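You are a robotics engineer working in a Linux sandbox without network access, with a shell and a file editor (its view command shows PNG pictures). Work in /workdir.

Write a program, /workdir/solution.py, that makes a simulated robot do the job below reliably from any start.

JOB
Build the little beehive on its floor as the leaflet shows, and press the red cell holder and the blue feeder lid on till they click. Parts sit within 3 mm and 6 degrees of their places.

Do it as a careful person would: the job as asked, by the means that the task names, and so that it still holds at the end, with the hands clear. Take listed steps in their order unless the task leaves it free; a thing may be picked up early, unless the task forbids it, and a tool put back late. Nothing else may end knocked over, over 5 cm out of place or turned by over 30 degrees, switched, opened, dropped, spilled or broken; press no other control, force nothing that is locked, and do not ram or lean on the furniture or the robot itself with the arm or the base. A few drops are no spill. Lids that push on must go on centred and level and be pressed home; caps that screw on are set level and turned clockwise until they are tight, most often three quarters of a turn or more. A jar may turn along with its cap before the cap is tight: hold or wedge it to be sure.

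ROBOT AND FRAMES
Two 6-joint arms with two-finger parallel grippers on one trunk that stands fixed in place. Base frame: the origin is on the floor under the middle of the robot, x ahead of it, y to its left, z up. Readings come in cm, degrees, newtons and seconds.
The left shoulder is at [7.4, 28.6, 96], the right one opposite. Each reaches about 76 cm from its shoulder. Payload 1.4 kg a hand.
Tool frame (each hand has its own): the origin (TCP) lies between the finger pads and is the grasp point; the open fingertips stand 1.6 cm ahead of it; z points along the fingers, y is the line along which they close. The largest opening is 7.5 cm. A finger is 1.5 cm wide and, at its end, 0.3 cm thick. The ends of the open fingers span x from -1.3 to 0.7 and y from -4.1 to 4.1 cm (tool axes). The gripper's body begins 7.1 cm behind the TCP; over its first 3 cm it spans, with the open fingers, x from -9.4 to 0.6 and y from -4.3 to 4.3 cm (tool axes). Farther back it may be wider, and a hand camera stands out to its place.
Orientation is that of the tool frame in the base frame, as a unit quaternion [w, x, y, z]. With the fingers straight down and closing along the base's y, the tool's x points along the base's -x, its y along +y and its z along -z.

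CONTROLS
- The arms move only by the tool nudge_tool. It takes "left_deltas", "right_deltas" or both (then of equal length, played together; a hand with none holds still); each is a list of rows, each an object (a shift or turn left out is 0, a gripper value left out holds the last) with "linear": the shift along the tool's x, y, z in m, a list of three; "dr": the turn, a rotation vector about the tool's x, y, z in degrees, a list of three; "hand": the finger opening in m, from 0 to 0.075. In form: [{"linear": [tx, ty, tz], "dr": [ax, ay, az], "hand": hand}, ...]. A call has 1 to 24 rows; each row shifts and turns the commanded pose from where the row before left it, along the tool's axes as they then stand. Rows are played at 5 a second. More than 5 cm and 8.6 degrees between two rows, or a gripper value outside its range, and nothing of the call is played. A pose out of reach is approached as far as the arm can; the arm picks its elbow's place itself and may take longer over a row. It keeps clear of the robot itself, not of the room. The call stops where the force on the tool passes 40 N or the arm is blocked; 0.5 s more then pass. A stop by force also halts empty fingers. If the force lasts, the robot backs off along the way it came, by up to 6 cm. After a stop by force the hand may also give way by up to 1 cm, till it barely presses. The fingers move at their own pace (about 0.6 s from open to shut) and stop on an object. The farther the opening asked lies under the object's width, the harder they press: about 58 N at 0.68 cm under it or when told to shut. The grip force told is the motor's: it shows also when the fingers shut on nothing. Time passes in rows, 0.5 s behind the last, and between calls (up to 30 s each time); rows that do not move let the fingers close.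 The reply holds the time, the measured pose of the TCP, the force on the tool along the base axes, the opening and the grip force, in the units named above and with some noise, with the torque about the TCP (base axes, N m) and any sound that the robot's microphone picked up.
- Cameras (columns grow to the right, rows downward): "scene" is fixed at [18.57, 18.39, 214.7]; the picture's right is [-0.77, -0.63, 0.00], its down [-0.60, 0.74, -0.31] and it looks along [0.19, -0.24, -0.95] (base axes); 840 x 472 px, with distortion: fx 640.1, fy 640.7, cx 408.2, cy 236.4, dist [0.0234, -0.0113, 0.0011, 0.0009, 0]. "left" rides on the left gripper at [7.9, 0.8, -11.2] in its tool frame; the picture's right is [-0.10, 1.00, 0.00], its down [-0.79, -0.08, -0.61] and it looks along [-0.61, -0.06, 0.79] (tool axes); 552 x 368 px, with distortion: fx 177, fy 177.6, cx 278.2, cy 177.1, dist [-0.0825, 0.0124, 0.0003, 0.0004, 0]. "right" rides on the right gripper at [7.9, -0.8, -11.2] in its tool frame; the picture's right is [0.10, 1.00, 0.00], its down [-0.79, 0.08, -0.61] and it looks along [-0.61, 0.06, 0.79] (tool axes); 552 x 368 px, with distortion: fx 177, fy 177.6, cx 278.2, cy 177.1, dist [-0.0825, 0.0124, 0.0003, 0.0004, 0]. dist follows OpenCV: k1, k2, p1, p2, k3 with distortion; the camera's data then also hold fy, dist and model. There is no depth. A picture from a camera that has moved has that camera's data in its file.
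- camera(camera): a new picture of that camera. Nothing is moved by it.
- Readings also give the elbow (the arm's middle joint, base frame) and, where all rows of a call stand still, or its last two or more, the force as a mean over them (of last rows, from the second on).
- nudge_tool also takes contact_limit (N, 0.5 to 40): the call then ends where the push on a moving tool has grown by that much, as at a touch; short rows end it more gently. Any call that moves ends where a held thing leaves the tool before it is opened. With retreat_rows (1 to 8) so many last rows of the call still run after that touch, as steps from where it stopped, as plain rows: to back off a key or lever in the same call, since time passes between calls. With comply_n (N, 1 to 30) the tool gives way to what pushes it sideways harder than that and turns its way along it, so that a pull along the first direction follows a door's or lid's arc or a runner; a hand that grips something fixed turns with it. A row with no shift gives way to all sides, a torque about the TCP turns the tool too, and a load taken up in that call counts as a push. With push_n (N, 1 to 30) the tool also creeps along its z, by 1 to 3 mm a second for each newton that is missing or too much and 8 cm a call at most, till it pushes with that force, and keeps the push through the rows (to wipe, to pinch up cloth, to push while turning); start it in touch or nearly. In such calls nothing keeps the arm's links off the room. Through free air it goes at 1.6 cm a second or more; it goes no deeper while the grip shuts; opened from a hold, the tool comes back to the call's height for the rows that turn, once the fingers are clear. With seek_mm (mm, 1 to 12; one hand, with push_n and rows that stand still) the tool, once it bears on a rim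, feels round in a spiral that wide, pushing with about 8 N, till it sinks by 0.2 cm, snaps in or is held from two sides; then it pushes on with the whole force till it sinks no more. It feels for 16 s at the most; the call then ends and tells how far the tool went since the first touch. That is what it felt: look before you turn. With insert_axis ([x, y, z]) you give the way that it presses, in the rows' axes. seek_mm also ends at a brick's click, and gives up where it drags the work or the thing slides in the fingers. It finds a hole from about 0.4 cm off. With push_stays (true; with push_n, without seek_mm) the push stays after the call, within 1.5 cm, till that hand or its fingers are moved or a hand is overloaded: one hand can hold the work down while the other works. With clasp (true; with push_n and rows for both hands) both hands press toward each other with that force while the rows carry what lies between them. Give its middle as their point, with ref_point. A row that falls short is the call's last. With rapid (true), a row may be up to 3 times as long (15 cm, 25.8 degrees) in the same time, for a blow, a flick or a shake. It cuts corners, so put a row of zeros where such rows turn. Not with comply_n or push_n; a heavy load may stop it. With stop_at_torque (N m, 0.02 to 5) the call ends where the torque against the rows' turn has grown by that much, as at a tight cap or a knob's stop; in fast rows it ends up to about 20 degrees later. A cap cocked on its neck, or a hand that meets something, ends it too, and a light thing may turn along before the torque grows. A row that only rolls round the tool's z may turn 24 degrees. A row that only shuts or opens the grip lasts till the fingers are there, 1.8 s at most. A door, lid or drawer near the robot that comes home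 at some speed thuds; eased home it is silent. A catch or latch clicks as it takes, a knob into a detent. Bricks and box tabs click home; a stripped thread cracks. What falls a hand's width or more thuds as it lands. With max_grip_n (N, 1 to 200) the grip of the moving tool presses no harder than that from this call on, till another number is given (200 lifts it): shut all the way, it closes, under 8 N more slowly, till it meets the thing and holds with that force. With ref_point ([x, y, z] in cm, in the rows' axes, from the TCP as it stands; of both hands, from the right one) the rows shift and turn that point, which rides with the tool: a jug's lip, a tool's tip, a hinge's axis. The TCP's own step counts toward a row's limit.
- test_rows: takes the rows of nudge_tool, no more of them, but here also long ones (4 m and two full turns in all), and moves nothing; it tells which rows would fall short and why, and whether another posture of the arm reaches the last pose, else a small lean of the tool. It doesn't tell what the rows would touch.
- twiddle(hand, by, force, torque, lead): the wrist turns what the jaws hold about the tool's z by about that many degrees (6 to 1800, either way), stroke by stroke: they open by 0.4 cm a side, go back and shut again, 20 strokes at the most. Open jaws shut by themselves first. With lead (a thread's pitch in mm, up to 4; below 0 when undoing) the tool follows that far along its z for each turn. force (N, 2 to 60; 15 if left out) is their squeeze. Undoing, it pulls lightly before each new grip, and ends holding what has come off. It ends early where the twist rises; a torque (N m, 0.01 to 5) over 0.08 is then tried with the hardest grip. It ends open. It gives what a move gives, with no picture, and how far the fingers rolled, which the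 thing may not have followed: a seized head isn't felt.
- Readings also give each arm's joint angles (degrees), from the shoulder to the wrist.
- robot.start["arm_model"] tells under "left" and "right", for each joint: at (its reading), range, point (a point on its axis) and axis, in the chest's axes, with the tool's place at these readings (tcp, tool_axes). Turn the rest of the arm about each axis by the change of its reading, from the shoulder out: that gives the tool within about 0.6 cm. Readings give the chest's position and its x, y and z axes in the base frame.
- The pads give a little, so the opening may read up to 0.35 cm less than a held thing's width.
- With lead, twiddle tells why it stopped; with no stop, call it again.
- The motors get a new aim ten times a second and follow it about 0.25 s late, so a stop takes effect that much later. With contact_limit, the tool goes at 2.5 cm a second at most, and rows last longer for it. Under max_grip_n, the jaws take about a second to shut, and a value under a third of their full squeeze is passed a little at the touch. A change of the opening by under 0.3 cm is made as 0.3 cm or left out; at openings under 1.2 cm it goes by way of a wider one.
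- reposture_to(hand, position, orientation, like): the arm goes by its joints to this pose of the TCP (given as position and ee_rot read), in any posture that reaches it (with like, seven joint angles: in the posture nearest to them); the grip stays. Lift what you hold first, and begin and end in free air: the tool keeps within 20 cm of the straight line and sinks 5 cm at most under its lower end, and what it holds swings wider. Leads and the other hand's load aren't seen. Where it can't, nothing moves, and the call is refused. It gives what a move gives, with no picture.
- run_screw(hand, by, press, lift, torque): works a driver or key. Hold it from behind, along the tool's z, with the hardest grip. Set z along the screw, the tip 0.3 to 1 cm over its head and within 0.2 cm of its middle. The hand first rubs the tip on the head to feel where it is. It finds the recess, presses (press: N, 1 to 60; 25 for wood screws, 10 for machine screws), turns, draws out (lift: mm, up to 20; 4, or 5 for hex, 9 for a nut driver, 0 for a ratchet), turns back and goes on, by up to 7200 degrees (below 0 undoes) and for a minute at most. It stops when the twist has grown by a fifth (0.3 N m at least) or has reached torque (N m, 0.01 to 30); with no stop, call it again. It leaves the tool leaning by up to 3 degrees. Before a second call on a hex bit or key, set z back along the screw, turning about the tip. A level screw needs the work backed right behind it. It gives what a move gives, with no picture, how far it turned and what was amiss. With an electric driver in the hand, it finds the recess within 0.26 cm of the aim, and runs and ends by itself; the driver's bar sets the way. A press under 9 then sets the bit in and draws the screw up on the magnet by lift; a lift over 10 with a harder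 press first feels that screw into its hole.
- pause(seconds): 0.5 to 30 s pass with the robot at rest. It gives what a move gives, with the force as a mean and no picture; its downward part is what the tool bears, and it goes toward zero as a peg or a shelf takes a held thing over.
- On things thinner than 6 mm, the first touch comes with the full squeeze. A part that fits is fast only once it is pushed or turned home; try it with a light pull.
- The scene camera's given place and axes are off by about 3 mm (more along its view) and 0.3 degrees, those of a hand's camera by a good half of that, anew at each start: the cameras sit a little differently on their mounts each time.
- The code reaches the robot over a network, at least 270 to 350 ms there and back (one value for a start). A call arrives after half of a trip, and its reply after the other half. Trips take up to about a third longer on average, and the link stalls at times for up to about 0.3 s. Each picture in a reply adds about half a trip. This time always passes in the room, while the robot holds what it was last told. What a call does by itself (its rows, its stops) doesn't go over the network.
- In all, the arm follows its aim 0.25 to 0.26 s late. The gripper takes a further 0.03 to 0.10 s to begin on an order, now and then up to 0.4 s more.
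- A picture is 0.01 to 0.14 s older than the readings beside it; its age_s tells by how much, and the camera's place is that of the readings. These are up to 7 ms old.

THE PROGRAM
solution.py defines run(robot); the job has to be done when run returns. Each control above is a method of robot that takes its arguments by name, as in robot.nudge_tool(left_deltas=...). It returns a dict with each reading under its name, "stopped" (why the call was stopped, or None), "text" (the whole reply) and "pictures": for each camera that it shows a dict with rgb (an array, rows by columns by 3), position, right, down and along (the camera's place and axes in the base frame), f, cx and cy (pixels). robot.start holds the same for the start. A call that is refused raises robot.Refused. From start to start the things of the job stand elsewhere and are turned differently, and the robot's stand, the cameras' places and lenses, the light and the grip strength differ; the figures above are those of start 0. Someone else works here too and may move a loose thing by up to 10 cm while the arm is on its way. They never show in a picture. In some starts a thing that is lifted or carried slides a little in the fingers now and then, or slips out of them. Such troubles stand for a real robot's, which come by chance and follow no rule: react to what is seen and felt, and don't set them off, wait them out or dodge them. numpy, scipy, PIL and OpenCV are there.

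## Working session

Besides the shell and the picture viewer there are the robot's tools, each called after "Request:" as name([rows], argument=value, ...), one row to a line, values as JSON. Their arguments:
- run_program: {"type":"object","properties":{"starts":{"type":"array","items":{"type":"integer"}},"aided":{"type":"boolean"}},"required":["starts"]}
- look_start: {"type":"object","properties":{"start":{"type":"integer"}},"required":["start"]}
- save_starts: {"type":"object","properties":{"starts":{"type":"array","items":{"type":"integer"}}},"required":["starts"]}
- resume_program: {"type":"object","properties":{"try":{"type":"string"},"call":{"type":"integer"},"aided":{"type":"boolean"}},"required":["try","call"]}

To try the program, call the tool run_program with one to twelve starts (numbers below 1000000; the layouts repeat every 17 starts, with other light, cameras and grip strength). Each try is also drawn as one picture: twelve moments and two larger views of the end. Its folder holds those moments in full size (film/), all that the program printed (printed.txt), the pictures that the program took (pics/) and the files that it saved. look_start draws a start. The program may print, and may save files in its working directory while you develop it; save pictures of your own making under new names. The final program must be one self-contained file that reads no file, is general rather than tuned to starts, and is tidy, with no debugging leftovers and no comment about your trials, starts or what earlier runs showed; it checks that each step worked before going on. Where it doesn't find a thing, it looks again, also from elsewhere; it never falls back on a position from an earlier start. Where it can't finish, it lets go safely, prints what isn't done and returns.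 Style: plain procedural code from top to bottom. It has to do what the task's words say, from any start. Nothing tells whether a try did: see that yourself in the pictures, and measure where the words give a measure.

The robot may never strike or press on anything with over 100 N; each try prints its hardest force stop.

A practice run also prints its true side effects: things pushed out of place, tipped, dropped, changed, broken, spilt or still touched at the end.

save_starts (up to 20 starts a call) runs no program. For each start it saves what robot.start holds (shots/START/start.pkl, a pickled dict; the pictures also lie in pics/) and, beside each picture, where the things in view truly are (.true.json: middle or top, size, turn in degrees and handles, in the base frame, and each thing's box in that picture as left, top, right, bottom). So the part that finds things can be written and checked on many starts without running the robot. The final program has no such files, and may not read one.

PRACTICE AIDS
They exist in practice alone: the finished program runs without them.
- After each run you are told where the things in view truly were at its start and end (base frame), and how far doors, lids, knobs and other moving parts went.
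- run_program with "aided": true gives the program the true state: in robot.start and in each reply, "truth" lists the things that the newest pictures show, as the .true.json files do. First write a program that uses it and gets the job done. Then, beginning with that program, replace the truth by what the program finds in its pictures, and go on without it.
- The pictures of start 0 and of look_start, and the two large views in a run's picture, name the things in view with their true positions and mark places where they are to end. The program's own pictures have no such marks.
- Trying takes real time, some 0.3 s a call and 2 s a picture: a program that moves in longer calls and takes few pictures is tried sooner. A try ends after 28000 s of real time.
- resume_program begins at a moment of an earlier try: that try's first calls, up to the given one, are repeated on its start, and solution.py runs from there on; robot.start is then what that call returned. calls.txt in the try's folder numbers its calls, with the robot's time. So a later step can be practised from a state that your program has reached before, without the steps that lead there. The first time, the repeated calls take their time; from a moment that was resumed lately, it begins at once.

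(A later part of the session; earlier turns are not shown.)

```bash
cd /workdir; cat src/h_plan.py src/i_move.py
```

```text
# ----------------------------------------------------------------------------------------------------------- planning
# Choices are weighed by costs; BARRED or more means that it can't be done.

BARRED = 100.0
REGRASP = 14.0          # above this cost a part is set down and taken anew, where that is cheaper
REST = {"left": np.array([15.0, -32, 110, 78, 0, 0]), "right": np.array([-15.0, -32, 110, 78, 0, 0])}
MOST_INWARD = 72.0      # the swing at which an arm meets the trunk
SHUNNED = {hand: [] for hand in HANDS}      # postures in which a step has failed, each with its cost
OPENINGS = {}                               # what best_opening has worked out
TRUNK = make_shape([(-20, 14, -50, 50, 0, 97), (-20, 12, -14, 14, 97, 160)], spacing=20)


def skin(hulls, spacing):
    """Points all over these convex pieces."""
    points = []
    for face in np.vstack([hull["faces"] for hull in hulls]):
        count = int(np.ceil(length(face - np.roll(face, 1, axis=0)).max() / spacing))
        points += [(i, j, count - i - j) @ face / count for i in range(count + 1) for j in range(count + 1 - i)]
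    points = np.array(points)
    spread = np.unique(np.round(points / spacing), axis=0, return_index=True)[1]
    return np.vstack([points[spread]] + [hull["corners"] for hull in hulls])


FINGER_SKIN = np.vstack([skin(FINGER_HULLS[:1], 0.5), skin(FINGER_HULLS[1:], 1.2)])
PALM_SKIN = skin(PALM_HULLS + CAMERA_HULLS, 2.0)
ROUGH_SKINS = skin(FINGER_HULLS, 4.0), skin(PALM_HULLS + CAMERA_HULLS, 4.0)
HAND_CORNERS = np.vstack([PALM_HULLS[0]["corners"], CAMERA_HULLS[0]["corners"]])
LINK_SKINS = {index: skin([LINK_HULLS[index]], spacing) for index, spacing in ((2, 6.0), (3, 3.5))}
HAND_MARGINS = np.r_[np.tile(0.07 * (1.6 - FINGER_SKIN[:, 2]), 2), np.full(len(PALM_SKIN), 1.0)]


def hand_points(opening, finger=FINGER_SKIN, palm=PALM_SKIN):
    finger = finger + (0, opening / 2, 0)
    return np.vstack([finger, finger * (1, -1, 1), palm])


def hand_room(tool, opening, names):
    """The least room, up to 1 cm, that the hand has beyond its margins."""
    points = carried(tool, hand_points(opening))
    room = min(1.0, np.min(points[:, 2] - np.minimum(HAND_MARGINS, 0.75)) - TABLE + 0.1)
    for name in names:
        local = into(where(name), points)
        near = outside_bounds(SHAPES[name], local) < HAND_MARGINS + room
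        if near.any():
            room = min(room, np.min(depth_outside(SHAPES[name], local[near]) - HAND_MARGINS[near]))
    return room


def crowding(hand, tool, opening, names):
    """The cost of the nearness of a hand and its forearm to these things."""
    room = hand_room(tool, opening, names)
    if room < -0.15:
        return BARRED * (1 - room)
    frames = joint_frames(hand, joints_to_read(hand, tool))
    forearm = np.vstack([carried(frames[index], points) for index, points in LINK_SKINS.items()])
    gap = min([gaps_to(name, where(name), forearm) for name in names] + [forearm[:, 2].min() - TABLE])
    return BARRED if gap < 1.5 else 8 * max(0.3 - room, 0) + 1 - room + max(4 - gap, 0)


def strain(hand, tools, placing=False):
    """The cost of tool poses for the arm's joints and for coming near to the trunk or the table. A stretched arm is
    unsteady, which matters most in placing."""
    joints = joints_to_read(hand, tools)
    room = np.minimum(joints - JOINT_LOW, JOINT_HIGH - joints)
    room[..., 0] = np.minimum(room[..., 0], MOST_INWARD + joints[..., 0] * np.sign(ARM_FOOT[hand][1]))
    nearest = np.min(tools[..., ::2, :3] @ HAND_CORNERS.T, axis=-1) + tools[..., ::2, 3]
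    room = np.concatenate([room, nearest - (TRUNK["high"][0], TABLE)], axis=-1)
    tight = np.maximum(1 - room[..., :7] / (40, 40, 60, 18, 70, 35, 10), 0)
    stretched = (60 if placing else 8) * np.maximum(1 - room[..., 2] / 40, 0) ** 2
    shunned = sum(cost * np.maximum(1 - length(joints - posture) / 30, 0) for posture, cost in SHUNNED[hand])
    barred = BARRED * (room < (5, 5, 16, 4, 8, 6, 3.5, 0.5)).any(axis=-1)
    return tight ** 2 @ (3, 3, 6, 2, 3, 3, 5) + stretched + shunned + barred


def lifting_strain(hand, name, tools, placing=False):
    """The cost of holding a part with these tool poses and of lifting it from there."""
    lifted = strain(hand, shifted(z=max(PARTS[name]["lift"], 2.5) + 2) @ tools)
    rolled = is_round(name) & (np.abs(tools[..., 2, 1]) > 0.3)
    return strain(hand, tools, placing) + np.where(lifted < BARRED, lifted / 2, lifted) + BARRED * rolled


def grasp_strain(hand, name, frames, placing=False):
    """The cost of holding a part at these poses, for each of its grasps, in the turn that suits the arm best."""
    part = PARTS[name]
    tools = frames[..., None, None, :, :] @ part["turns"][:, None] @ part["grasps"]
    return lifting_strain(hand, name, tools, placing).min(axis=-2) + part["costs"]


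def holder_of(name):
    return WORLD[name]["parent"] if WORLD[name]["parent"] in HANDS else None


def tool_for(name, frame):
    """The pose of the tool that brings the part it holds to this pose."""
    return frame @ inverse(WORLD[name]["pose"])


def rough_cost(name, starts, goals):
    """The cost of taking a part from start to goal poses in one grasp, whatever stands in the way."""
    costs = [0.6 * grasp_strain(hand, name, starts) + grasp_strain(hand, name, goals, True) for hand in HANDS]
    return np.min(costs, axis=(0, -1))


def others_than(name):
    return [other for other in things() if name not in lineage(other)]


def slanted(grasps, skew, lean):
    """The grasps, turned about the part's upright and leant aside, with the fingertips kept in their place."""
    out = turned(z=skew) @ grasps @ turned(x=lean)
    out[..., 3] += (grasps - out) @ (0, 0, 1.6, 1)
    return out


def best_opening(hand, tool, width, slant):
    """The cost of a hand's nearness to things as it stands round a part, and the opening for that."""
    key = hash((hand, tool.tobytes(), width, *(where(name).tobytes() for name in things())))
    if key not in OPENINGS:
        wide = min(width + 2.4 + slant / 15, 7.5)
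        OPENINGS[key] = min((crowding(hand, tool, opening, things()) + wide - opening, opening)
                            for opening in np.maximum(wide - np.array([0, 0.8, 1.4]), width + 0.7))
    return OPENINGS[key]


def best_grasp(name, goal, slants=((0, 0),)):
    """The best plan to take a part to the goal with one of these pairs of skew and lean; None if there is none. A part
    that is taken at a slant comes to lie squarely in the fingers."""
    part = PARTS[name]
    square = part["turns"][:, None] @ part["grasps"]
    grasps = np.concatenate([slanted(square, *slant) for slant in slants], axis=1)
    slant_of, widths = np.repeat(np.abs(slants), len(part["widths"]), axis=0), np.tile(part["widths"], len(slants))
    own_costs = np.tile(part["costs"], len(slants)) + slant_of @ (1 / 6, 1 / 4)
    square = np.tile(square, (1, len(slants), 1, 1))
    tools = where(name) @ grasps, goal @ square
    costs = [np.array([lifting_strain(hand, name, tools[end], end) + own_costs for hand in HANDS]) for end in (0, 1)]
    openings = {}
    while True:
        totals = 0.6 * costs[0].min(axis=1) + costs[1].min(axis=1)
        side, index = np.unravel_index(totals.argmin(), totals.shape)
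        if totals[side, index] >= BARRED / 2:
            return None
        keys = [(end, side, costs[end][side, :, index].argmin(), index) for end in (0, 1)]
        hand, width, slant = HANDS[side], widths[index], slant_of[index].sum()
        if all(key in openings for key in keys):
            return {"cost": totals[side, index], "hand": hand, "opening": openings[keys[0]], "width": width,
                    "grasp": grasps[keys[0][2], index], "square": square[keys[0][2], index], "slant": slant}
        end, _, way, _ = key = next(key for key in keys if key not in openings)
        tool = tools[end][way, index]
        if end == 0:
            cost, openings[key] = best_opening(hand, tool, width, slant)
        else:
            cost, openings[key] = crowding(hand, tool, width + 0.7, others_than(name)), None
        costs[end][side, way, index] += cost


def best_placing(name, goal):
    """The cost and the tool's pose to put a held part at the goal, in the turn that suits the arm best."""
    hand, tools = holder_of(name), tool_for(name, goal @ PARTS[name]["turns"])
    costs = lifting_strain(hand, name, tools, True)
    costs += [crowding(hand, tool, ARMS[hand]["width"] + 0.7, others_than(name)) for tool in tools]
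    return costs.min(), tools[costs.argmin()]


def plan_grasp(name, goal):
    """The hand, grasp and opening to take a part to the goal; at a slant only if no hand can take it squarely at all."""
    if name not in loose_things() or best_grasp(name, where(name)):
        return best_grasp(name, goal)
    skews = range(-45, 46, 15) if is_standing(name) and not is_round(name) else [0]
    return best_grasp(name, goal, list(itertools.product(skews, (0, -7, 7, -14, 14))))


def moving_cost(name, goal):
    """The cost of bringing a part to the goal in one grasp, from the hand or from where it lies."""
    if holder_of(name):
        return best_placing(name, goal)[0]
    plan = plan_grasp(name, goal)
    return plan["cost"] if plan else BARRED


def seating_cost(name):
    """The cost of bringing a part to its seat in one square grasp."""
    if holder_of(name):
        return best_placing(name, seat_of(name))[0]
    plan = best_grasp(name, seat_of(name))
    return plan["cost"] if plan else BARRED


def fetching_cost(name, spot, site):
    """The cost of taking a part from this spot to its seat, with the hive at that site built up to it. If it lies on
    its side there, the cost of standing it up."""
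    now, cost = dict(WORLD), 0
    put(name, spot)
    if not is_standing(name):
        cost = moving_cost(name, settled(name, RESTS[name][0]))
    elif name in ORDER:
        put("floor", site)
        for earlier in ORDER[len(BUILT):ORDER.index(name)]:
            put(earlier, seat_of(earlier), PARTS[earlier]["carrier"])
        cost = seating_cost(name)
    WORLD.update(now)
    return cost


def footprint(name, margin):
    low, high = SHAPES[name]["low"] - margin, SHAPES[name]["high"] + margin
    return corners(*(np.linspace(low[i], high[i], int((high[i] - low[i]) / 1.5) + 2) for i in (0, 1)), (0.5,))


def table_poses(xs, ys, turns):
    return np.array([shifted(x, y, TABLE) @ turned(z=turn) for x, y, turn in corners(xs, ys, turns)])


def spread_over(frames, points):
    return np.einsum("nij,mj->nmi", frames[:, :3, :3], points) + frames[:, None, :3, 3]


def gaps_to(name, frame, points):
    """How near each set of points comes to a thing at that pose."""
    return outside_bounds(SHAPES[name], into(frame, points)).min(axis=-1)


def table_cost(points, room):
    """The cost of each set of points for lying off the table, or with less than this room from anything unknown."""
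    known = known_cells(things())
    clear = (known | (off_table(CELLS) > -1.5)).reshape(90, -1).astype(np.uint8)
    clear = cv2.morphologyEx(clear, cv2.MORPH_CLOSE, np.ones((3, 3)))
    gaps = cell_values(cv2.distanceTransform(clear, cv2.DIST_L2, 5), points).min(axis=-1)
    free = (cell_values(known, points) & (off_table(points) < -0.5)).all(axis=-1)
    return BARRED * ~free + 15 * np.maximum(1 - gaps / room, 0) ** 2


def site_points(sites):
    """The table that the hive needs at these poses of its floor."""
    return spread_over(sites, np.vstack([footprint("floor", 0.3), footprint("roof", 0.3)]))


def unlike(frames, costs, shift, turn):
    """The indices of these poses by rising cost, leaving out what is barred and what is much like an earlier one."""
    costs, turns = costs.copy(), np.array([yaw_of(frame) for frame in frames])
    while costs.size and costs.min() < BARRED:
        index = costs.argmin()
        costs[(length((frames - frames[index])[:, :2, 3]) < shift) & (abs(wrapped(turns - turns[index])) < turn)] = np.inf
        yield index


def building_cost(site, set_aside):
    """The cost of all grasps that it takes to build the hive at a site, with some small parts taken out of the way."""
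    now = dict(WORLD)
    for name in set_aside:
        forget(name)
    cost = 0 if np.allclose(site, where("floor")) else moving_cost("floor", site)
    put("floor", site)
    for name in ORDER:
        if cost < BARRED:
            direct = seating_cost(name) if name in things() else BARRED
            put(name, seat_of(name), PARTS[name]["carrier"])
            regrasp = 2 if name in set_aside else 5 if name in SMALL else 12
            cost += direct if direct < REGRASP else min(direct, seating_cost(name) / 1.6 + regrasp)
    WORLD.update(now)
    return cost


def choose_site():
    """Where the hive is best built, and the small parts that lie in the way there."""
    sites = table_poses(np.arange(32, 60, 2), np.arange(-18, 15, 2), range(0, 360, 15))
    sites = np.vstack([where("floor")[None], sites])
    points, costs, in_way = site_points(sites), np.r_[0, np.full(len(sites) - 1, 4.0)], {}
    for name in others_than("floor"):
        gaps = gaps_to(name, where(name), points)
        if name in SMALL:
            in_way[name] = gaps < 1.5
            costs += np.where(in_way[name], 2.5, 0.3 * np.maximum(4 - gaps, 0))
        elif WORLD[name]["parent"] is None:
            costs += np.where(gaps < 1, BARRED, 0.6 * np.maximum(4 - gaps, 0))
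    costs[1:] += table_cost(points[1:], 8)
    costs[0] = min(costs[0], 10)
    rough, free = costs.copy(), np.flatnonzero(costs < BARRED)
    rough[free[1:]] += rough_cost("floor", sites[0], sites[free[1:]])
    for name in ("grille", "block", "box", FRAMES[0], FRAMES[2], "dummy", "crown", "lid", "roof"):
        seats = sites[free] @ seat_in_hive(name)
        at_seat = np.min([grasp_strain(hand, name, seats, True) for hand in HANDS], axis=(0, -1))
        direct = rough_cost(name, where(name), seats) if name in things() else at_seat
        rough[free] += np.minimum(direct, at_seat + 9) * (1.7 if name in IN_STAND else 1) / 1.5
    best = np.inf, 0
    for count, index in enumerate(itertools.islice(unlike(sites, rough, 5, 25), 30)):
        if count < 6 or best[0] > BARRED:
            cost = costs[index] + building_cost(sites[index], [name for name in in_way if in_way[name][index]])
            best = min(best, (cost, index))
    return sites[best[1]], [name for name in in_way if in_way[name][best[1]]]


def choose_spot(name, site, on_side=False):
    """A free pose on the table, off the hive's site, that a part can be put at. Best is one from which it can be taken
    straight to its seat; else one that is unlike its present pose will do. None if there is no such pose. A tipped part
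    that can't be stood up at once goes on its side first."""
    part, hand = PARTS[name], holder_of(name)
    if not (hand or plan_grasp(name, where(name))):
        return None
    turns = np.arange(0, 360, 45) if on_side else np.arange(0, 360 / len(part["turns"]), 22.5)
    spots = table_poses(np.arange(22, 68, 2), np.arange(-46, 47, 2), turns)
< truncated lines 303-381 >
...oint angles, of the clearest way from the arm's posture to the goal."""
    start, hulls = ARMS[hand]["joints"], robot_hulls(other_hand(hand))
    best = np.inf, None
    for first, second, drawn_in in sorted(itertools.product((0, 12, 28), (0, 12, 28), (0, 0.45)), key=sum):
        vias = [np.clip(end + rise * np.array([0, -1, 0, 1, 0, 0]), JOINT_LOW + 3, JOINT_HIGH - 3)
                for end, rise in ((start, first), (goal, second))]
        vias[1:1] = [(1 - drawn_in) * (vias[0] + vias[1]) / 2 + drawn_in * REST[hand]] if drawn_in else []
        effort = (first + second + 60 * drawn_in) / 20
        if effort < best[0]:
            way = [start, *vias, goal]
            cost = effort + way_cost(*way_room(hand, postures_along(hand, way, 3, 12) + [goal], hulls)).sum()
            best = min(best, (cost, way), key=lambda pair: pair[0])
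    return best


def assume(hand, joints):
    ARMS[hand]["joints"] = joints
    put(hand, true_tool(hand, joints))


def is_in_way(other, goal):
    """Whether the way of one arm to a posture would be clearer with the other arm parked."""
    hand, now = other_hand(other), ARMS[other]["joints"]
    cost = plan_way(hand, goal)[0]
    if cost < 1 or np.abs(now - REST[other]).max() < 5:
        return False
    assume(other, REST[other])
    cost -= plan_way(hand, goal)[0]
    assume(other, now)
    return cost > 1


def plan_watch(worker, name, drop):
    """The posture from which the other hand's camera best sees a part in the worker's hand come down by drop."""
    hand, now = other_hand(worker), {side: ARMS[side]["joints"] for side in HANDS}
    hulls, eye = robot_hulls(worker), where(hand + " camera")
    assume(worker, joints_to_read(worker, shifted(z=-drop) @ where(worker)))
    hulls += robot_hulls(worker)
    low, high = np.maximum(SHAPES[name]["low"], (-99, -99, PARTS[name]["rims"][-1]["key"][2])), SHAPES[name]["high"]
    points = carried(where(name), corners(*np.linspace(low, np.minimum(high, (99, 99, low[2] + 2.5)), 4).T))
    target, best_range = points.mean(axis=0), 19 + 0.35 * length(high - low)
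    options = corners(np.arange(-180, 180, 15), (25, 40, 55, 70), (-80, -40, 0, 40, 80))
    sights = np.tile([tool_pose(target, *option) for option in options], (4, 1, 1))
    ranges = np.repeat(best_range + np.array([0, 4, 9, 16]), len(options))
    tools = sights @ turned(y=6) @ shifted(*-WORLD[hand + " camera"]["pose"][:3, 3])
    tools[:, :3, 3] -= ranges[:, None] * sights[:, :3, 2]
    tools, ranges = np.vstack([tools, where(hand)[None]]), np.r_[ranges, length(target - eye[:3, 3])]
    lines = np.vstack([sights[:, :3, 2], unit(target - eye[:3, 3])])
    alike = lines @ unit(target - where(worker + " camera")[:3, 3])
    costs = strain(hand, tools) / 2 + np.abs(ranges - best_range) / 4 + 4 * alike ** 2 + 6 * (lines[:, 2] + 0.65) ** 2
    costs[-1] += -0.8 if lines[-1] @ eye[:3, 2] > 0.7 else BARRED
    best = BARRED / 2, REST[hand]
    for index in np.argsort(costs)[:300]:
        if costs[index] < best[0]:
            joints = joints_to_read(hand, tools[index])
            gaps, heights = way_room(hand, [joints], hulls)
            if min(gaps[0], heights[0] - 2) > 3:
                assume(hand, joints)
                hidden = robot_hides(hand + " camera", points) | things_hide(hand + " camera", points, loose_things())
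                cost = costs[index] + 8 * hidden.mean() + 3 * way_cost(gaps - 1, heights)[0]
                best = min(best, (cost, joints), key=lambda pair: pair[0])
    for side in HANDS:
        assume(side, now[side])
    return best[1]


# ------------------------------------------------------------------------------------------------------------- moving
# A joint's command has to lead its reading by a steady sag and, while it turns, by the slack of its friction. Both are
# learnt on the way. A joint that breaks loose goes some least way, so a smaller change needs a run-up.

SAG = np.array([0.0, -0.27, 0.0, -0.2, 0.0, 0.05])
SLACK = np.array([0.4, 1.35, 0.82, 0.64, 0.72, 0.6])
LEAST_CHANGE = np.array([0.25, 0.5, 0.45, 0.35, 0.35, 0.35])
RUN_UP = np.array([0.7, 1.1, 1.1, 1.0, 1.0, 1.0])
RUN_UP_WAY = np.array([1, 1, 1, -1, 1, 1])
RUN_UP_ERROR = np.array([0.12, 0.23, 0.35, 0.22, 0.15, 0.18])
STIFFNESS = np.array([80.0, 80.0, 80.0, 10.0, 10.0, 10.0])      # N m per radian
JOINT_SETS = np.array(list(itertools.product((0, 1), repeat=6)))
SHOULDER = np.eye(6)[1]
TCP = np.zeros(3)
HEARD = []


def take_readings(reply):
    HEARD.extend(sound for sound in ("click", "snap") if sound in reply["text"])
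    for hand in HANDS:
        ARMS[hand]["opening"] = reply[hand + "_opening"]
        assume(hand, read_joints(reply, hand))


def has_clicked():
    """Whether the part that is next has been heard to click home."""
    return bool(HEARD) and any(PARTS[name]["clicks"] for name in ORDER[len(BUILT):][:1])


def wake_arms(robot):
    """Takes the first readings, and sets the cameras where they are said to be."""
    pictures = robot.start["pictures"]
    take_readings(robot.start)
    put("scene camera", camera_pose(pictures["scene"]))
    for hand in HANDS:
        ARMS[hand].update(command=ARMS[hand]["joints"], sag=SAG, slack=SLACK, seen_at=None, width=0.0,
                          doubt=np.array([np.diag([0.2, slack / 4]) ** 2 for slack in SLACK]))
        put(hand + " camera", where(hand) @ inverse(read_tool(robot.start, hand)) @ camera_pose(pictures[hand]), hand)


def doubt_sag(hand, degrees):
    ARMS[hand]["doubt"][:, 0, 0] += degrees ** 2


def point_rates(hand, point, joints=None):
    """The jacobian for a point in the tool's axes."""
    joints = ARMS[hand]["joints"] if joints is None else joints
    rates = jacobian(hand, joints)
    rates[:3] += np.cross(np.radians(rates[3:].T), true_tool(hand, joints)[:3, :3] @ point).T
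    return rates


def lead_for(hand, joints, point, force):
    """How far the joints' commands have to lead for a point of the tool to bear upward with a force."""
    return np.degrees(np.degrees(point_rates(hand, point, joints)[2]) / 100 * force / STIFFNESS)


def sag_at(hand, joints):
    """The lead that holds the arm in a posture, with what it carries."""
    return ARMS[hand]["sag"] + sum(
        lead_for(hand, joints, into(where(hand), carried(where(name), SOLIDS[name].mean(axis=0))), PARTS[name]["weight"])
        for name in held_by(hand))


def learnt_lead(hand):
    return {key: ARMS[hand][key].copy() for key in ("sag", "slack", "doubt")}


def learn_lead(hand, way, shortfall):
    """A Kalman step for each joint's sag and slack, from how far it fell short of its aim when turning that way, or
    strayed when it was to stand still."""
    arm, rates = ARMS[hand], np.c_[(way != 0) | (np.abs(shortfall) > 0.25), way]
    spread = np.einsum("jab,jb->ja", arm["doubt"], rates)
    gain = spread / (np.sum(spread * rates, axis=1) + RUN_UP_ERROR ** 2)[:, None]
    arm["sag"] = np.clip(arm["sag"] + gain[:, 0] * np.clip(shortfall, -0.8, 0.8), -3, 3)
    arm["slack"] = np.clip(arm["slack"] + gain[:, 1] * np.clip(shortfall, -0.4, 0.4), SLACK / 3, SLACK * 2.5)
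    arm["doubt"] += np.diag([0.05, 0.015]) ** 2 - gain[:, :, None] * spread[:, None]


def rows_through(hand, commands):
    tools = [tool_at(hand, joints) for joints in [ARMS[hand]["command"], *commands]]
    return [row_between(*pair) for pair in zip(tools, tools[1:])]


def stay_put(robot, hand, reply):
    """Makes the place where the arm has got to its command again."""
    command = ARMS[hand]["joints"]
    try:
        take_readings(robot.reposture_to(hand=hand, position=reply[hand + "_position"],
                                         orientation=reply[hand + "_ee_rot"], like=reply[hand + "_joint angles"]))
    except robot.Refused:
        return
    ARMS[hand].update(command=command, sag=SAG)
    doubt_sag(hand, 0.3)


def play(robot, hand, commands, opening=None):
    """Plays joint commands as rows, and makes sure that the arm got through and still has what it held."""
    arm = ARMS[hand]
    commands = np.clip(commands, JOINT_LOW + (0, 0, 6, 0, 0, 0), JOINT_HIGH)
    commands = postures_along(hand, [arm["command"], *commands], 4.6, 8.0)
    rows = rows_through(hand, commands)
    if opening is not None:
        rows[0]["hand"] = min(opening, 7.5) / 100
    for first in range(0, len(rows), 24):
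        reply = robot.nudge_tool(**{hand + "_deltas": rows[first:first + 24]})
        take_readings(reply)
        arm["command"] = arm["joints"] if reply["stopped"] else commands[first:first + 24][-1]
        hindered = reply["stopped"] or "out of reach" in reply["text"]
        if "out of reach" in reply["text"] and "other arm" not in reply["text"]:
            SHUNNED[hand].append((arm["command"], 20))
        if hindered:
            stay_put(robot, hand, reply)
        if held_by(hand) and arm["opening"] < arm["width"] / 3:
            name = held_by(hand)[0]
            forget(name)
            raise Trouble(f"the {name} slipped out of the fingers")
        if hindered:
            raise Trouble(f"the {hand} arm was hindered")
    return reply


def set_grip(robot, hand, opening):
    play(robot, hand, [ARMS[hand]["command"]] * 3, opening)
    doubt_sag(hand, 0.3)


def travel(robot, hand, goal, opening=None):
    """Takes the arm briskly to a posture, clear of everything."""
    arm, goal = ARMS[hand], np.clip(goal, JOINT_LOW + (2, 2, 10, 2, 2, 2), JOINT_HIGH - 2)
    if np.abs(goal - arm["joints"]).max() < 3 and (opening is None or abs(opening - arm["opening"]) < 0.3):
        return
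    way = plan_way(hand, goal)[1]
    last = next((corner for corner in way[::-1] if np.abs(goal - corner).max() > 1), way[0])
    rest = goal + sag_at(hand, goal)
    end = rest + arm["slack"] * np.clip((goal - last) / 3, -0.6, 0.6)
    fine = postures_along(hand, [arm["command"], *way[1:-1], end], 0.75, 1.45)
    steps = {0, 2, *range(5, len(fine), 3 if held_by(hand) else 5), *(len(fine) - back for back in (1, 2, 4))}
    commands = [posture for step, posture in enumerate(fine) if step in steps] + [end, rest]
    trial = robot.test_rows(**{hand + "_deltas": rows_through(hand, commands[::-1 - len(commands) // 24][::-1])})
    if "would meet" in trial["text"]:
        SHUNNED[hand].append((goal, 20))
        raise Trouble(f"the {hand} arm can't get there")
    reply = play(robot, hand, commands, opening)
    doubt_sag(hand, 0.2)
    if np.abs(goal - arm["joints"]).max() > 3.5:
        stay_put(robot, hand, reply)


def park(robot, hand):
    travel(robot, hand, REST[hand])


def go_to(robot, hand, tool, opening=None):
    """Takes the tool briskly to a pose; the other arm makes way first where it has to."""
    goal = joints_to_read(hand, tool)
    if is_in_way(other_hand(hand), goal):
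        park(robot, other_hand(hand))
    travel(robot, hand, goal, opening)


def creep(robot, hand, change, free=True, run_up=False):
    """Turns the joints slowly by change and leaves them slack. In free air it learns their sag and slack."""
    arm, way = ARMS[hand], np.sign(change)
    if run_up:
        way = np.where(np.abs(change) < RUN_UP, np.abs(way) * RUN_UP_WAY, way)
    aim = arm["joints"] + change
    rest = aim + sag_at(hand, aim)
    end = rest + way * arm["slack"]
    if run_up:
        ramp = [end - share * way * (RUN_UP + 2 * arm["slack"]) for share in (1, 1, 0.75, 0.5, 0.25, 0)]
    else:
        count = max(2, len(postures_along(hand, [arm["joints"], aim], 0.6, 1.8)))
        ramp = list(np.linspace(end - change - 0.1 * way * arm["slack"], end, count + 1))
    play(robot, hand, ramp + [end, end, rest])
    if free:
        learn_lead(hand, way, aim - arm["joints"])


def best_change(hand, rates, wanted, run_up=False):
    """The change that does most of what the wanted one does, by these weighed rates. Each joint that turns adds its
    own error, and one that would turn by under its least change without a run-up is unsure."""
    joints, miss, used = ARMS[hand]["joints"], rates @ wanted, rates.T * JOINT_SETS[:, :, None]
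    changes = np.linalg.solve(used @ used.transpose(0, 2, 1) + 0.01 * np.eye(6), (used @ miss)[..., None])[..., 0]
    changes = (np.clip(joints + changes, JOINT_LOW + SLACK + 0.5, JOINT_HIGH - SLACK - 0.5) - joints) * JOINT_SETS
    errors = np.where(run_up | (np.abs(changes) > LEAST_CHANGE), RUN_UP_ERROR * 0.5, LEAST_CHANGE)
    costs = length(np.hstack([changes @ rates.T - miss, errors * JOINT_SETS * length(rates.T)]))
    return changes[run_up + np.argmin(costs[int(run_up):])]


def steer(robot, hand, goal, point=TCP, twist=0.4, free=True):
    """One slow step toward a tool pose, judged at a point in the tool's axes. twist: the turn that hardly matters."""
    rates = point_rates(hand, point) / np.array([0.06, 0.06, 0.1, 0.7, 0.7, twist])[:, None]
    change = best_change(hand, rates, joints_to_read(hand, goal) - ARMS[hand]["joints"])
    if change.any():
        creep(robot, hand, change, free)


def glide(robot, hand, goal, point=TCP, twist=0.4, within=0.25):
    """Moves the hand slowly, and straight up or down, to a tool pose."""
    def miss():
        return carried(goal, point) - carried(where(hand), point)

    lead = learnt_lead(hand)
    for _ in range(int(abs(miss()[2]) / 3.2) + 4):
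        rise = miss()[2]
        steer(robot, hand, shifted(z=rise / np.ceil(abs(rise) / 3.5 + 1e-6) - rise) @ goal, point, twist)
        if length(miss()) < within:
            return
    ARMS[hand].update(lead)
    if length(miss()) > within + 0.4:
        raise Trouble(f"the {hand} hand is blocked")


def is_in_reach(hand, tool):
    joints = joints_to_read(hand, tool)
    return np.all((joints > JOINT_LOW + (0, 0, 14, 0, 0, 0)) & (joints < JOINT_HIGH))


def lift(robot, hand, height, gently=True):
    """Raises the hand straight up, as far as the arm reaches."""
    start = where(hand)
    rises = [1.0] * gently + list(np.linspace(gently, height, int(np.ceil((height - gently) / 3.5)) + 1)[1:])
    for rise in rises:
        if rise <= 1 or is_in_reach(hand, shifted(z=rise) @ start):
            steer(robot, hand, shifted(z=rise) @ start, free=rise > 1)


def sink(robot, hand, goal, point=TCP, twist=0.4):
    """Lowers the hand along the upright line through the goal till it bears on something or is well under the goal."""
    step = 0.7
    while step < 1.5 and where(hand)[2, 3] > goal[2, 3] - 0.4 and not has_clicked():
        height = where(hand)[2, 3]
        steer(robot, hand, shifted(z=height - step - goal[2, 3]) @ goal, point, twist, free=False)
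        if height - where(hand)[2, 3] < 0.35:
            step += 0.5 if where(hand)[2, 3] > goal[2, 3] + 0.2 else 1


def bear_down(robot, hand, force):
    """Sets the arm to press straight down with about this force, in newtons, from where it stands."""
    arm = ARMS[hand]
    end = arm["joints"] + sag_at(hand, arm["joints"]) + lead_for(hand, arm["joints"], TCP, -force)
    return play(robot, hand, postures_along(hand, [arm["command"], end], 0.8, 2) + [end])
```

```bash
cd /workdir; sed -n 300,385p src/h_plan.py; cat src/j_look.py
```

```text
        return None
    turns = np.arange(0, 360, 45) if on_side else np.arange(0, 360 / len(part["turns"]), 22.5)
    spots = table_poses(np.arange(22, 68, 2), np.arange(-46, 47, 2), turns)
    points = spread_over(spots, footprint(name, 0.3))
    gaps = np.min([gaps_to(other, where(other), points) for other in others_than(name)]
                  + [gaps_to(other, site, points) - 1 for other in ("floor", "roof")], axis=0)
    costs = table_cost(points, 16) + np.where(gaps > 1.5, 0.5 * np.maximum(7 - gaps, 0), BARRED)
    rest = shifted(z=-TABLE) @ RESTS[name][on_side]
    goals = spots[costs < BARRED] @ turned(z=yaw_of(rest)) if on_side else site @ seat_in_hive(name)
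    spots, costs = spots[costs < BARRED] @ rest, costs[costs < BARRED]
    if hand:
        rough = lifting_strain(hand, name, tool_for(name, spots[:, None] @ part["turns"]), True).min(axis=1)
    else:
        away = length((spots - where(name))[:, :2, 3])
        alike = np.abs(spots - where(name))[:, :2, :2].max(axis=(1, 2)) * (on_side or not part["round"]) + away / 12
        costs += 20 * (alike < 0.5)
        rough = np.minimum(rough_cost(name, where(name), spots), BARRED / 3 + away / 3)
    rough += np.minimum(rough_cost(name, spots, goals), BARRED / 4)
    best = BARRED, None
    for count, index in enumerate(itertools.islice(unlike(spots, costs + rough, 3, 20), 90)):
        if count < 12 or best[0] > BARRED / 3 * (1 + on_side / 2):
            cost = costs[index] + moving_cost(name, spots[index])
            if cost < best[0]:
                cost += min(fetching_cost(name, spots[index], site), BARRED / 3 * (1 + on_side / 2))
                best = min(best, (cost, spots[index]), key=lambda pair: pair[0])
    if best[1] is None and not on_side and tilt_of(where(name)) > 45 and len(RESTS[name]) > 1:
        return choose_spot(name, site, True)
    return best[1]


def other_hand(hand):
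    return HANDS[hand == "left"]


def held_by(hand):
    return [name for name in things() if hand in lineage(name)]


def hand_and_load(hand):
    """Points on a hand and on what it holds, in the tool's axes."""
    tool = inverse(where(hand))
    load = [carried(tool @ where(name), SHAPES[name]["points"][::1 + len(SHAPES[name]["points"]) // 90])
            for name in held_by(hand)]
    return np.vstack([hand_points(ARMS[hand]["opening"] if load else 7.5, *ROUGH_SKINS)] + load)


def is_clear(hand):
    """Whether a hand and its load are well away from the table and the things on it."""
    points = carried(where(hand), hand_and_load(hand))
    gaps = [gaps_to(name, where(name), points) for name in things() if hand not in lineage(name)]
    return min(gaps + [points[:, 2].min() - TABLE]) > 2


def way_room(hand, postures, other_hulls):
    """For each posture: how near it comes to things, the trunk and the other arm, and how high it is above the table."""
    points = spread_over(np.array([true_tool(hand, joints) for joints in postures]), hand_and_load(hand))
    frames = np.array([joint_frames(hand, joints) for joints in postures])
    whole = np.hstack([points] + [spread_over(frames[:, index], part) for index, part in LINK_SKINS.items()])
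    gaps = [gaps_to(name, where(name), whole) for name in things() if hand not in lineage(name)]
    gaps.append(depth_outside(TRUNK, whole.reshape(-1, 3)).reshape(len(postures), -1).min(axis=1))
    for hull, frame in other_hulls:
        gaps.append((into(frame, whole) @ hull["planes"][:, :3].T + hull["planes"][:, 3]).max(axis=2).min(axis=1) - 1.5)
    return np.min(gaps, axis=0), points[..., 2].min(axis=1) - TABLE


def way_cost(gaps, heights):
    return np.maximum(3.5 - gaps, 0) ** 2 + 20 * (np.minimum(gaps, heights) < 0.5) + np.maximum(11 - heights, 0) / 5


def postures_along(hand, corners_of_way, shift, turn):
    """Postures along straight joint moves, no more than about a shift and a turn of the tool apart."""
    postures = []
    for first, second in zip(corners_of_way, corners_of_way[1:]):
        tools = [tool_at(hand, joints) for joints in np.linspace(first, second, 7)]
        steps = np.array([step_between(*pair) for pair in zip(tools, tools[1:])])
        count = 6 * max(length(steps[:, :3]).max() / shift, length(steps[:, 3:]).max() / turn)
        postures += list(np.linspace(first, second, max(1, int(np.ceil(count))) + 1)[1:])
    return postures


def plan_way(hand, goal):
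    """The cost and the corners, in joint angles, of the clearest way from the arm's posture to the goal."""
    start, hulls = ARMS[hand]["joints"], robot_hulls(other_hand(hand))
    best = np.inf, None
    for first, second, drawn_in in sorted(itertools.product((0, 12, 28), (0, 12, 28), (0, 0.45)), key=sum):
        vias = [np.clip(end + rise * np.array([0, -1, 0, 1, 0, 0]), JOINT_LOW + 3, JOINT_HIGH - 3)


# ------------------------------------------------------------------------------------------------------------ looking

ERROR_SPREAD = np.array([0.5, 0.7, 0.7, 1.5, 1.5, 1.5, 0.3, 0.3, 0.3])
HAND_SPREAD = np.array([0.5, 0.5, 0.5, 1.2, 1.2, 1.2])
SURVEY = [(15, -32, 110, 78, 0, 0), (-22, -10, 92, 80, 0, 0), (-25, 22, 55, 84, 0, 0), (10, 10, 70, 82, 0, 0)]
SURE = {"leaflet": 0.2, "roof": 0.42, "crown": 0.3, "floor": 0.22, "stand": 0.3, "box": 0.35,
        "grille": 0.45, "dish": 0.42, "lid": 0.45, "block": 0.4, "holder": 0.45, "cup": 0.45,
        **dict.fromkeys(IN_STAND, 0.36)}
PLAIN, DOUBTFUL = 0.62, 0.42        # of the evidence that a thing is where it is believed to be
FARTHEST = 75.0                     # ahead of the robot, at which a part can still be fetched
UNSURE = set()                      # parts that may have tipped over or come to lie on something


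def take_views(robot, cameras):
    return [make_view(camera, robot.camera(camera=camera)["pictures"][camera]) for camera in cameras]


def learn_error(hand):
    """Makes the arm's error explain where the hand has been seen to be."""
    arm, seen = ARMS[hand], where(hand)
    for _ in range(2):
        tool = true_tool(hand, arm["joints"])
        miss = (step_between(tool, seen).reshape(2, 3) @ tool[:3, :3].T).ravel()
        rates = np.c_[jacobian(hand, arm["joints"] + arm["error"][:6]), np.eye(6)[:, :3]] * ERROR_SPREAD
        arm["error"] = arm["error"] + ERROR_SPREAD * np.linalg.lstsq(rates, miss, rcond=None)[0]
    arm["seen_at"] = arm["joints"]


def fit_views(views, spreads, boldness=1):
    """Fits the hands, the things on the table and, within these spreads, the things that are in doubt."""
    hands = sorted((hand for hand in HANDS if any(hand in view["camera"] for view in views)), key=held_by)
    names, doubts = others_than("leaflet"), {}
    spreads = {name: spread * boldness for name, spread in spreads.items()}
    for hand in hands:
        arm = ARMS[hand]
        moved = 99 if arm["seen_at"] is None else np.abs(arm["joints"] - arm["seen_at"]).max()
        doubts[hand] = HAND_SPREAD * min((0.2 + moved / 30) * boldness, 1)
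        for name in set(spreads) & set(held_by(hand)):
            lock_on([view for view in views if hand in view["camera"]], family(name), name, spreads[name])
        for share in (1, 0.3) if moved > 15 else (1,):
            lock_on(views, names, hand, doubts[hand] * share)
    for name in spreads:
        lock_on(views, family(name), name, spreads[name])
    free = {name: table_spread(name, 0.15, 0.7) for name in names if WORLD[name]["parent"] is None}
    free.update({view["camera"]: np.full(6, 0.2) for view in views if "scene" in view["camera"]}, **doubts)
    free.update(spreads)
    fit = refine(views, names, free, {name: WORLD[name]["pose"] for name in free})
    for hand in hands:
        learn_error(hand)
    return fit


def colour_seen(views, name):
    """How many of the points inside a thing the views should show, and in what share of them its colour shows."""
    points, matches = carried(where(name), SOLIDS[name]), []
    for view in views:
        pixels, inside = project(view, points)
        hiding = [other for other in things() if other != name]
        inside &= ~robot_hides(view["camera"], points) & ~things_hide(view["camera"], points, hiding)
        matches += list(shares_of(view, values_at(view["soft"], pixels[inside])) @ paint_of(name))
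    return len(matches), np.sum(matches) / max(1, len(matches))


def evidence(views, fit, name):
    """How well edges and colours bear out a thing's pose, from 0 to 1. What hardly shows isn't doubted."""
    counts, shares = np.transpose([fit[member] for member in family(name)])
    count, colour = colour_seen(views, name) if name not in BUILT + ["floor"] * bool(BUILT) else (0, 0.0)
    by_colour = max(0.25, counts.sum() / 400 - 0.1) + (1.5 * count * colour + 6) / (count + 12)
    return min((counts @ shares + 10) / (counts.sum() + 14), by_colour)


def look(robot, cameras, spreads):
    """Takes pictures and fits them, with wider spreads where needed. Makes sure that the things in doubt are there."""
    views, before, fits = take_views(robot, cameras), (dict(WORLD), dict(ARMS)), []
    for boldness in (1, 2.5, 5):
        for state, start in zip((WORLD, ARMS), before):
            state.update({name: dict(entry) for name, entry in start.items()})
        fit = fit_views(views, spreads, boldness)
        scores = {name: evidence(views, fit, name) for name in spreads}
        fits.append((sum(scores.values()) - 0.02 * boldness, scores, dict(WORLD), dict(ARMS)))
        if min(scores.values()) > PLAIN:
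            break
    _, scores, world, arms = max(fits, key=lambda entry: entry[0])
    WORLD.update(world)
    for hand in HANDS:
        ARMS[hand] = before[1][hand]
        ARMS[hand].update(arms[hand])
    if min(scores.values()) < DOUBTFUL:
        raise Trouble(f"the {min(scores, key=scores.get)} isn't where it was expected")


def find_in_place(views, name):
    """Looks whether a part that has been lost is in a slot of the stand or on its seat. Returns whether it is."""
    places = [("stand", slot) for slot in IN_STAND.values()] * (name in IN_STAND)
    places += [(PARTS[name]["carrier"], PARTS[name]["seat"])] * (name == ORDER[len(BUILT)])
    last = where(name)
    for carrier, place in [(carrier, where(carrier) @ place) for carrier, place in places if carrier in things()]:
        taken = any(length(where(other)[:3, 3] - place[:3, 3]) < 1 for other in things() if other in IN_STAND)
        if length((place - last)[:2, 3]) < 8 and not taken:
            put(name, place, carrier)
            lock_on(views, [name], name, seat_spread(name, 1))
            fit = refine(views, [name], {name: seat_spread(name, 1)}, {name: WORLD[name]["pose"]})
            if fit[name][0] > 30 and evidence(views, fit, name) > 0.72:
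                return True
            put(name, last, "nowhere")
    return False


def find(views, name, within=None):
    """Searches the views for a thing that stands on the table, or for one that has strayed within some distance and may
    lie anyhow. Keeps it where it fits best, if that is well enough."""
    if name in PARTS and find_in_place(views, name):
        return 1.0
    last = where(name)
    if within is None:
        score, frame = search(views, name, RESTS[name][0])
    else:
        near = length((CELLS - last[:3, 3])[:, :2]) < within + size_of(name) / 2
        area = GROUND["ours"] & near & (CELLS[:, 0] < FARTHEST)
        found = [search(views, name, rest, area=area, askew=askew) for rest in RESTS[name] for askew in (False, True)]
        found.append(search(views, name, shifted(*-last[:2, 3]) @ last, [(*last[:2, 3], 0, 0)], area, True))
        score, frame = max(found, key=lambda pair: pair[0])
    put(name, *((frame, None) if score > SURE[name] else (last, "nowhere")))
    return score


def settle_turn(views, name):
    """Turns a thing round that looks nearly the same after half a turn, if it fits clearly better that way."""
    now = where(name)
    kept, other = (search(views, name, RESTS[name][0], [(*now[:2, 3], yaw_of(now) + turn, 0)]) for turn in (0, 180))
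    put(name, other[1] if other[0] > 1.05 * kept[0] + 0.01 else now)


def find_bearings(views):
    """From the first views: the table, the large things, and how the cameras sit on the hands and the hands point."""
    for view in views:
        learn_table_tint(view)
    map_ground(views[0])
    for name in SURE:
        put(name, np.eye(4), "nowhere")
    for name, members in COMES_WITH.items():
        for member, place in members.items():
            put(member, place, name)
    for name in missing_things():
        if name not in SMALL:
            find(views[:1], name)
    for hand, view in zip(HANDS, views[1:]):
        camera = view["camera"]
        refine([view], [hand], {camera: np.array([0.15, 0.15, 0.2, 0.17, 0.17, 0.17])}, {camera: WORLD[camera]["pose"]})
        aim_by_colour(view, hand)


def missing_things():
    return [name for name in SURE if WORLD[name]["parent"] == "nowhere"]


def free_parts():
    """The parts that lie by themselves, with nothing in or on them."""
    return [name for name in PARTS if WORLD[name]["parent"] is None and family(name) == [name]]


def survey(robot):
    """Checks what is on the table and searches for what is missing, from one posture after another till all is found.
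    At first all parts stand on the table; later, one that is missing has strayed."""
    first = not TABLE_TINT
    for count, posture in enumerate(SURVEY):
        for hand in HANDS:
            mirror = [1 if hand == "left" else -1, 1, 1, 1, 1, 1]
            travel(robot, hand, np.array(posture, float) * mirror, None if held_by(hand) else 7.5)
        views = take_views(robot, ["scene", *HANDS])
        if not TABLE_TINT:
            find_bearings(views)
        fit = fit_views(views, {name: slip_spread(name, 2) for hand in HANDS for name in held_by(hand)})
        for name in [name for name in fit if WORLD[name]["parent"] is None and evidence(views, fit, name) < DOUBTFUL]:
            forget(name)
        for view in views:
            map_ground(view)
        for name in missing_things():
            strayed = not first and name in PARTS and not (name == "floor" and BUILT)
            UNSURE.update([name] * strayed)
            find(views, name, 50 if strayed else None)
        GROUND["ours"] |= known_cells(others_than("leaflet"))
        for name in {"floor", "crown"} & set(filter(is_standing, free_parts())):
            settle_turn(views, name)
        if count >= first and set(SURE if first else PARTS) <= set(things()):
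            return


def inspect(robot, name):
    """Looks closely, from two sides, at how a part lies that may have strayed."""
    for hand in HANDS:
        travel(robot, hand, plan_watch(other_hand(hand), name, 0), 7.5)
    views = take_views(robot, HANDS)
    forget(name)
    fit_views(views, {})
    find(views, name, 8)
    if name not in things():
        raise Trouble(f"the {name} isn't where it was expected")


def slip_spread(name, scale):
    """The spread of a held part, in its own axes: it can shift and turn between the pads, and little across them."""
    across = np.abs(WORLD[name]["pose"][1, :3])
    spread = np.r_[0.25 - 0.19 * across, 0.8 + 1.7 * across] * scale
    spread[5] *= 1e-3 if PARTS[name]["round"] else 1
    return spread


def seat_spread(name, scale):
    return np.array([0.15, 0.15, 0.15, 1.5, 1.5, 1e-3 if PARTS[name]["round"] else 1.5]) * scale


def carrier_spreads(name, scale):
    """The spreads of a thing that carries another, and of what it stands on the table with."""
    base = lineage(name)[-1]
    spreads = {base: table_spread(base, 0.3 * scale, 2 * scale)}
    if name != base:
        spreads[name] = seat_spread(name, 0.5) * (1, 1, 0.1, 0.1, 0.1, 0.3)
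    return spreads


def rest_spreads(name, scale):
    """The spreads of a thing at rest, and of what carries it."""
    if WORLD[name]["parent"] is None:
        return {name: table_spread(name, 0.5 * scale, 4 * scale)}
    return {**carrier_spreads(WORLD[name]["parent"], scale), name: seat_spread(name, scale)}
```

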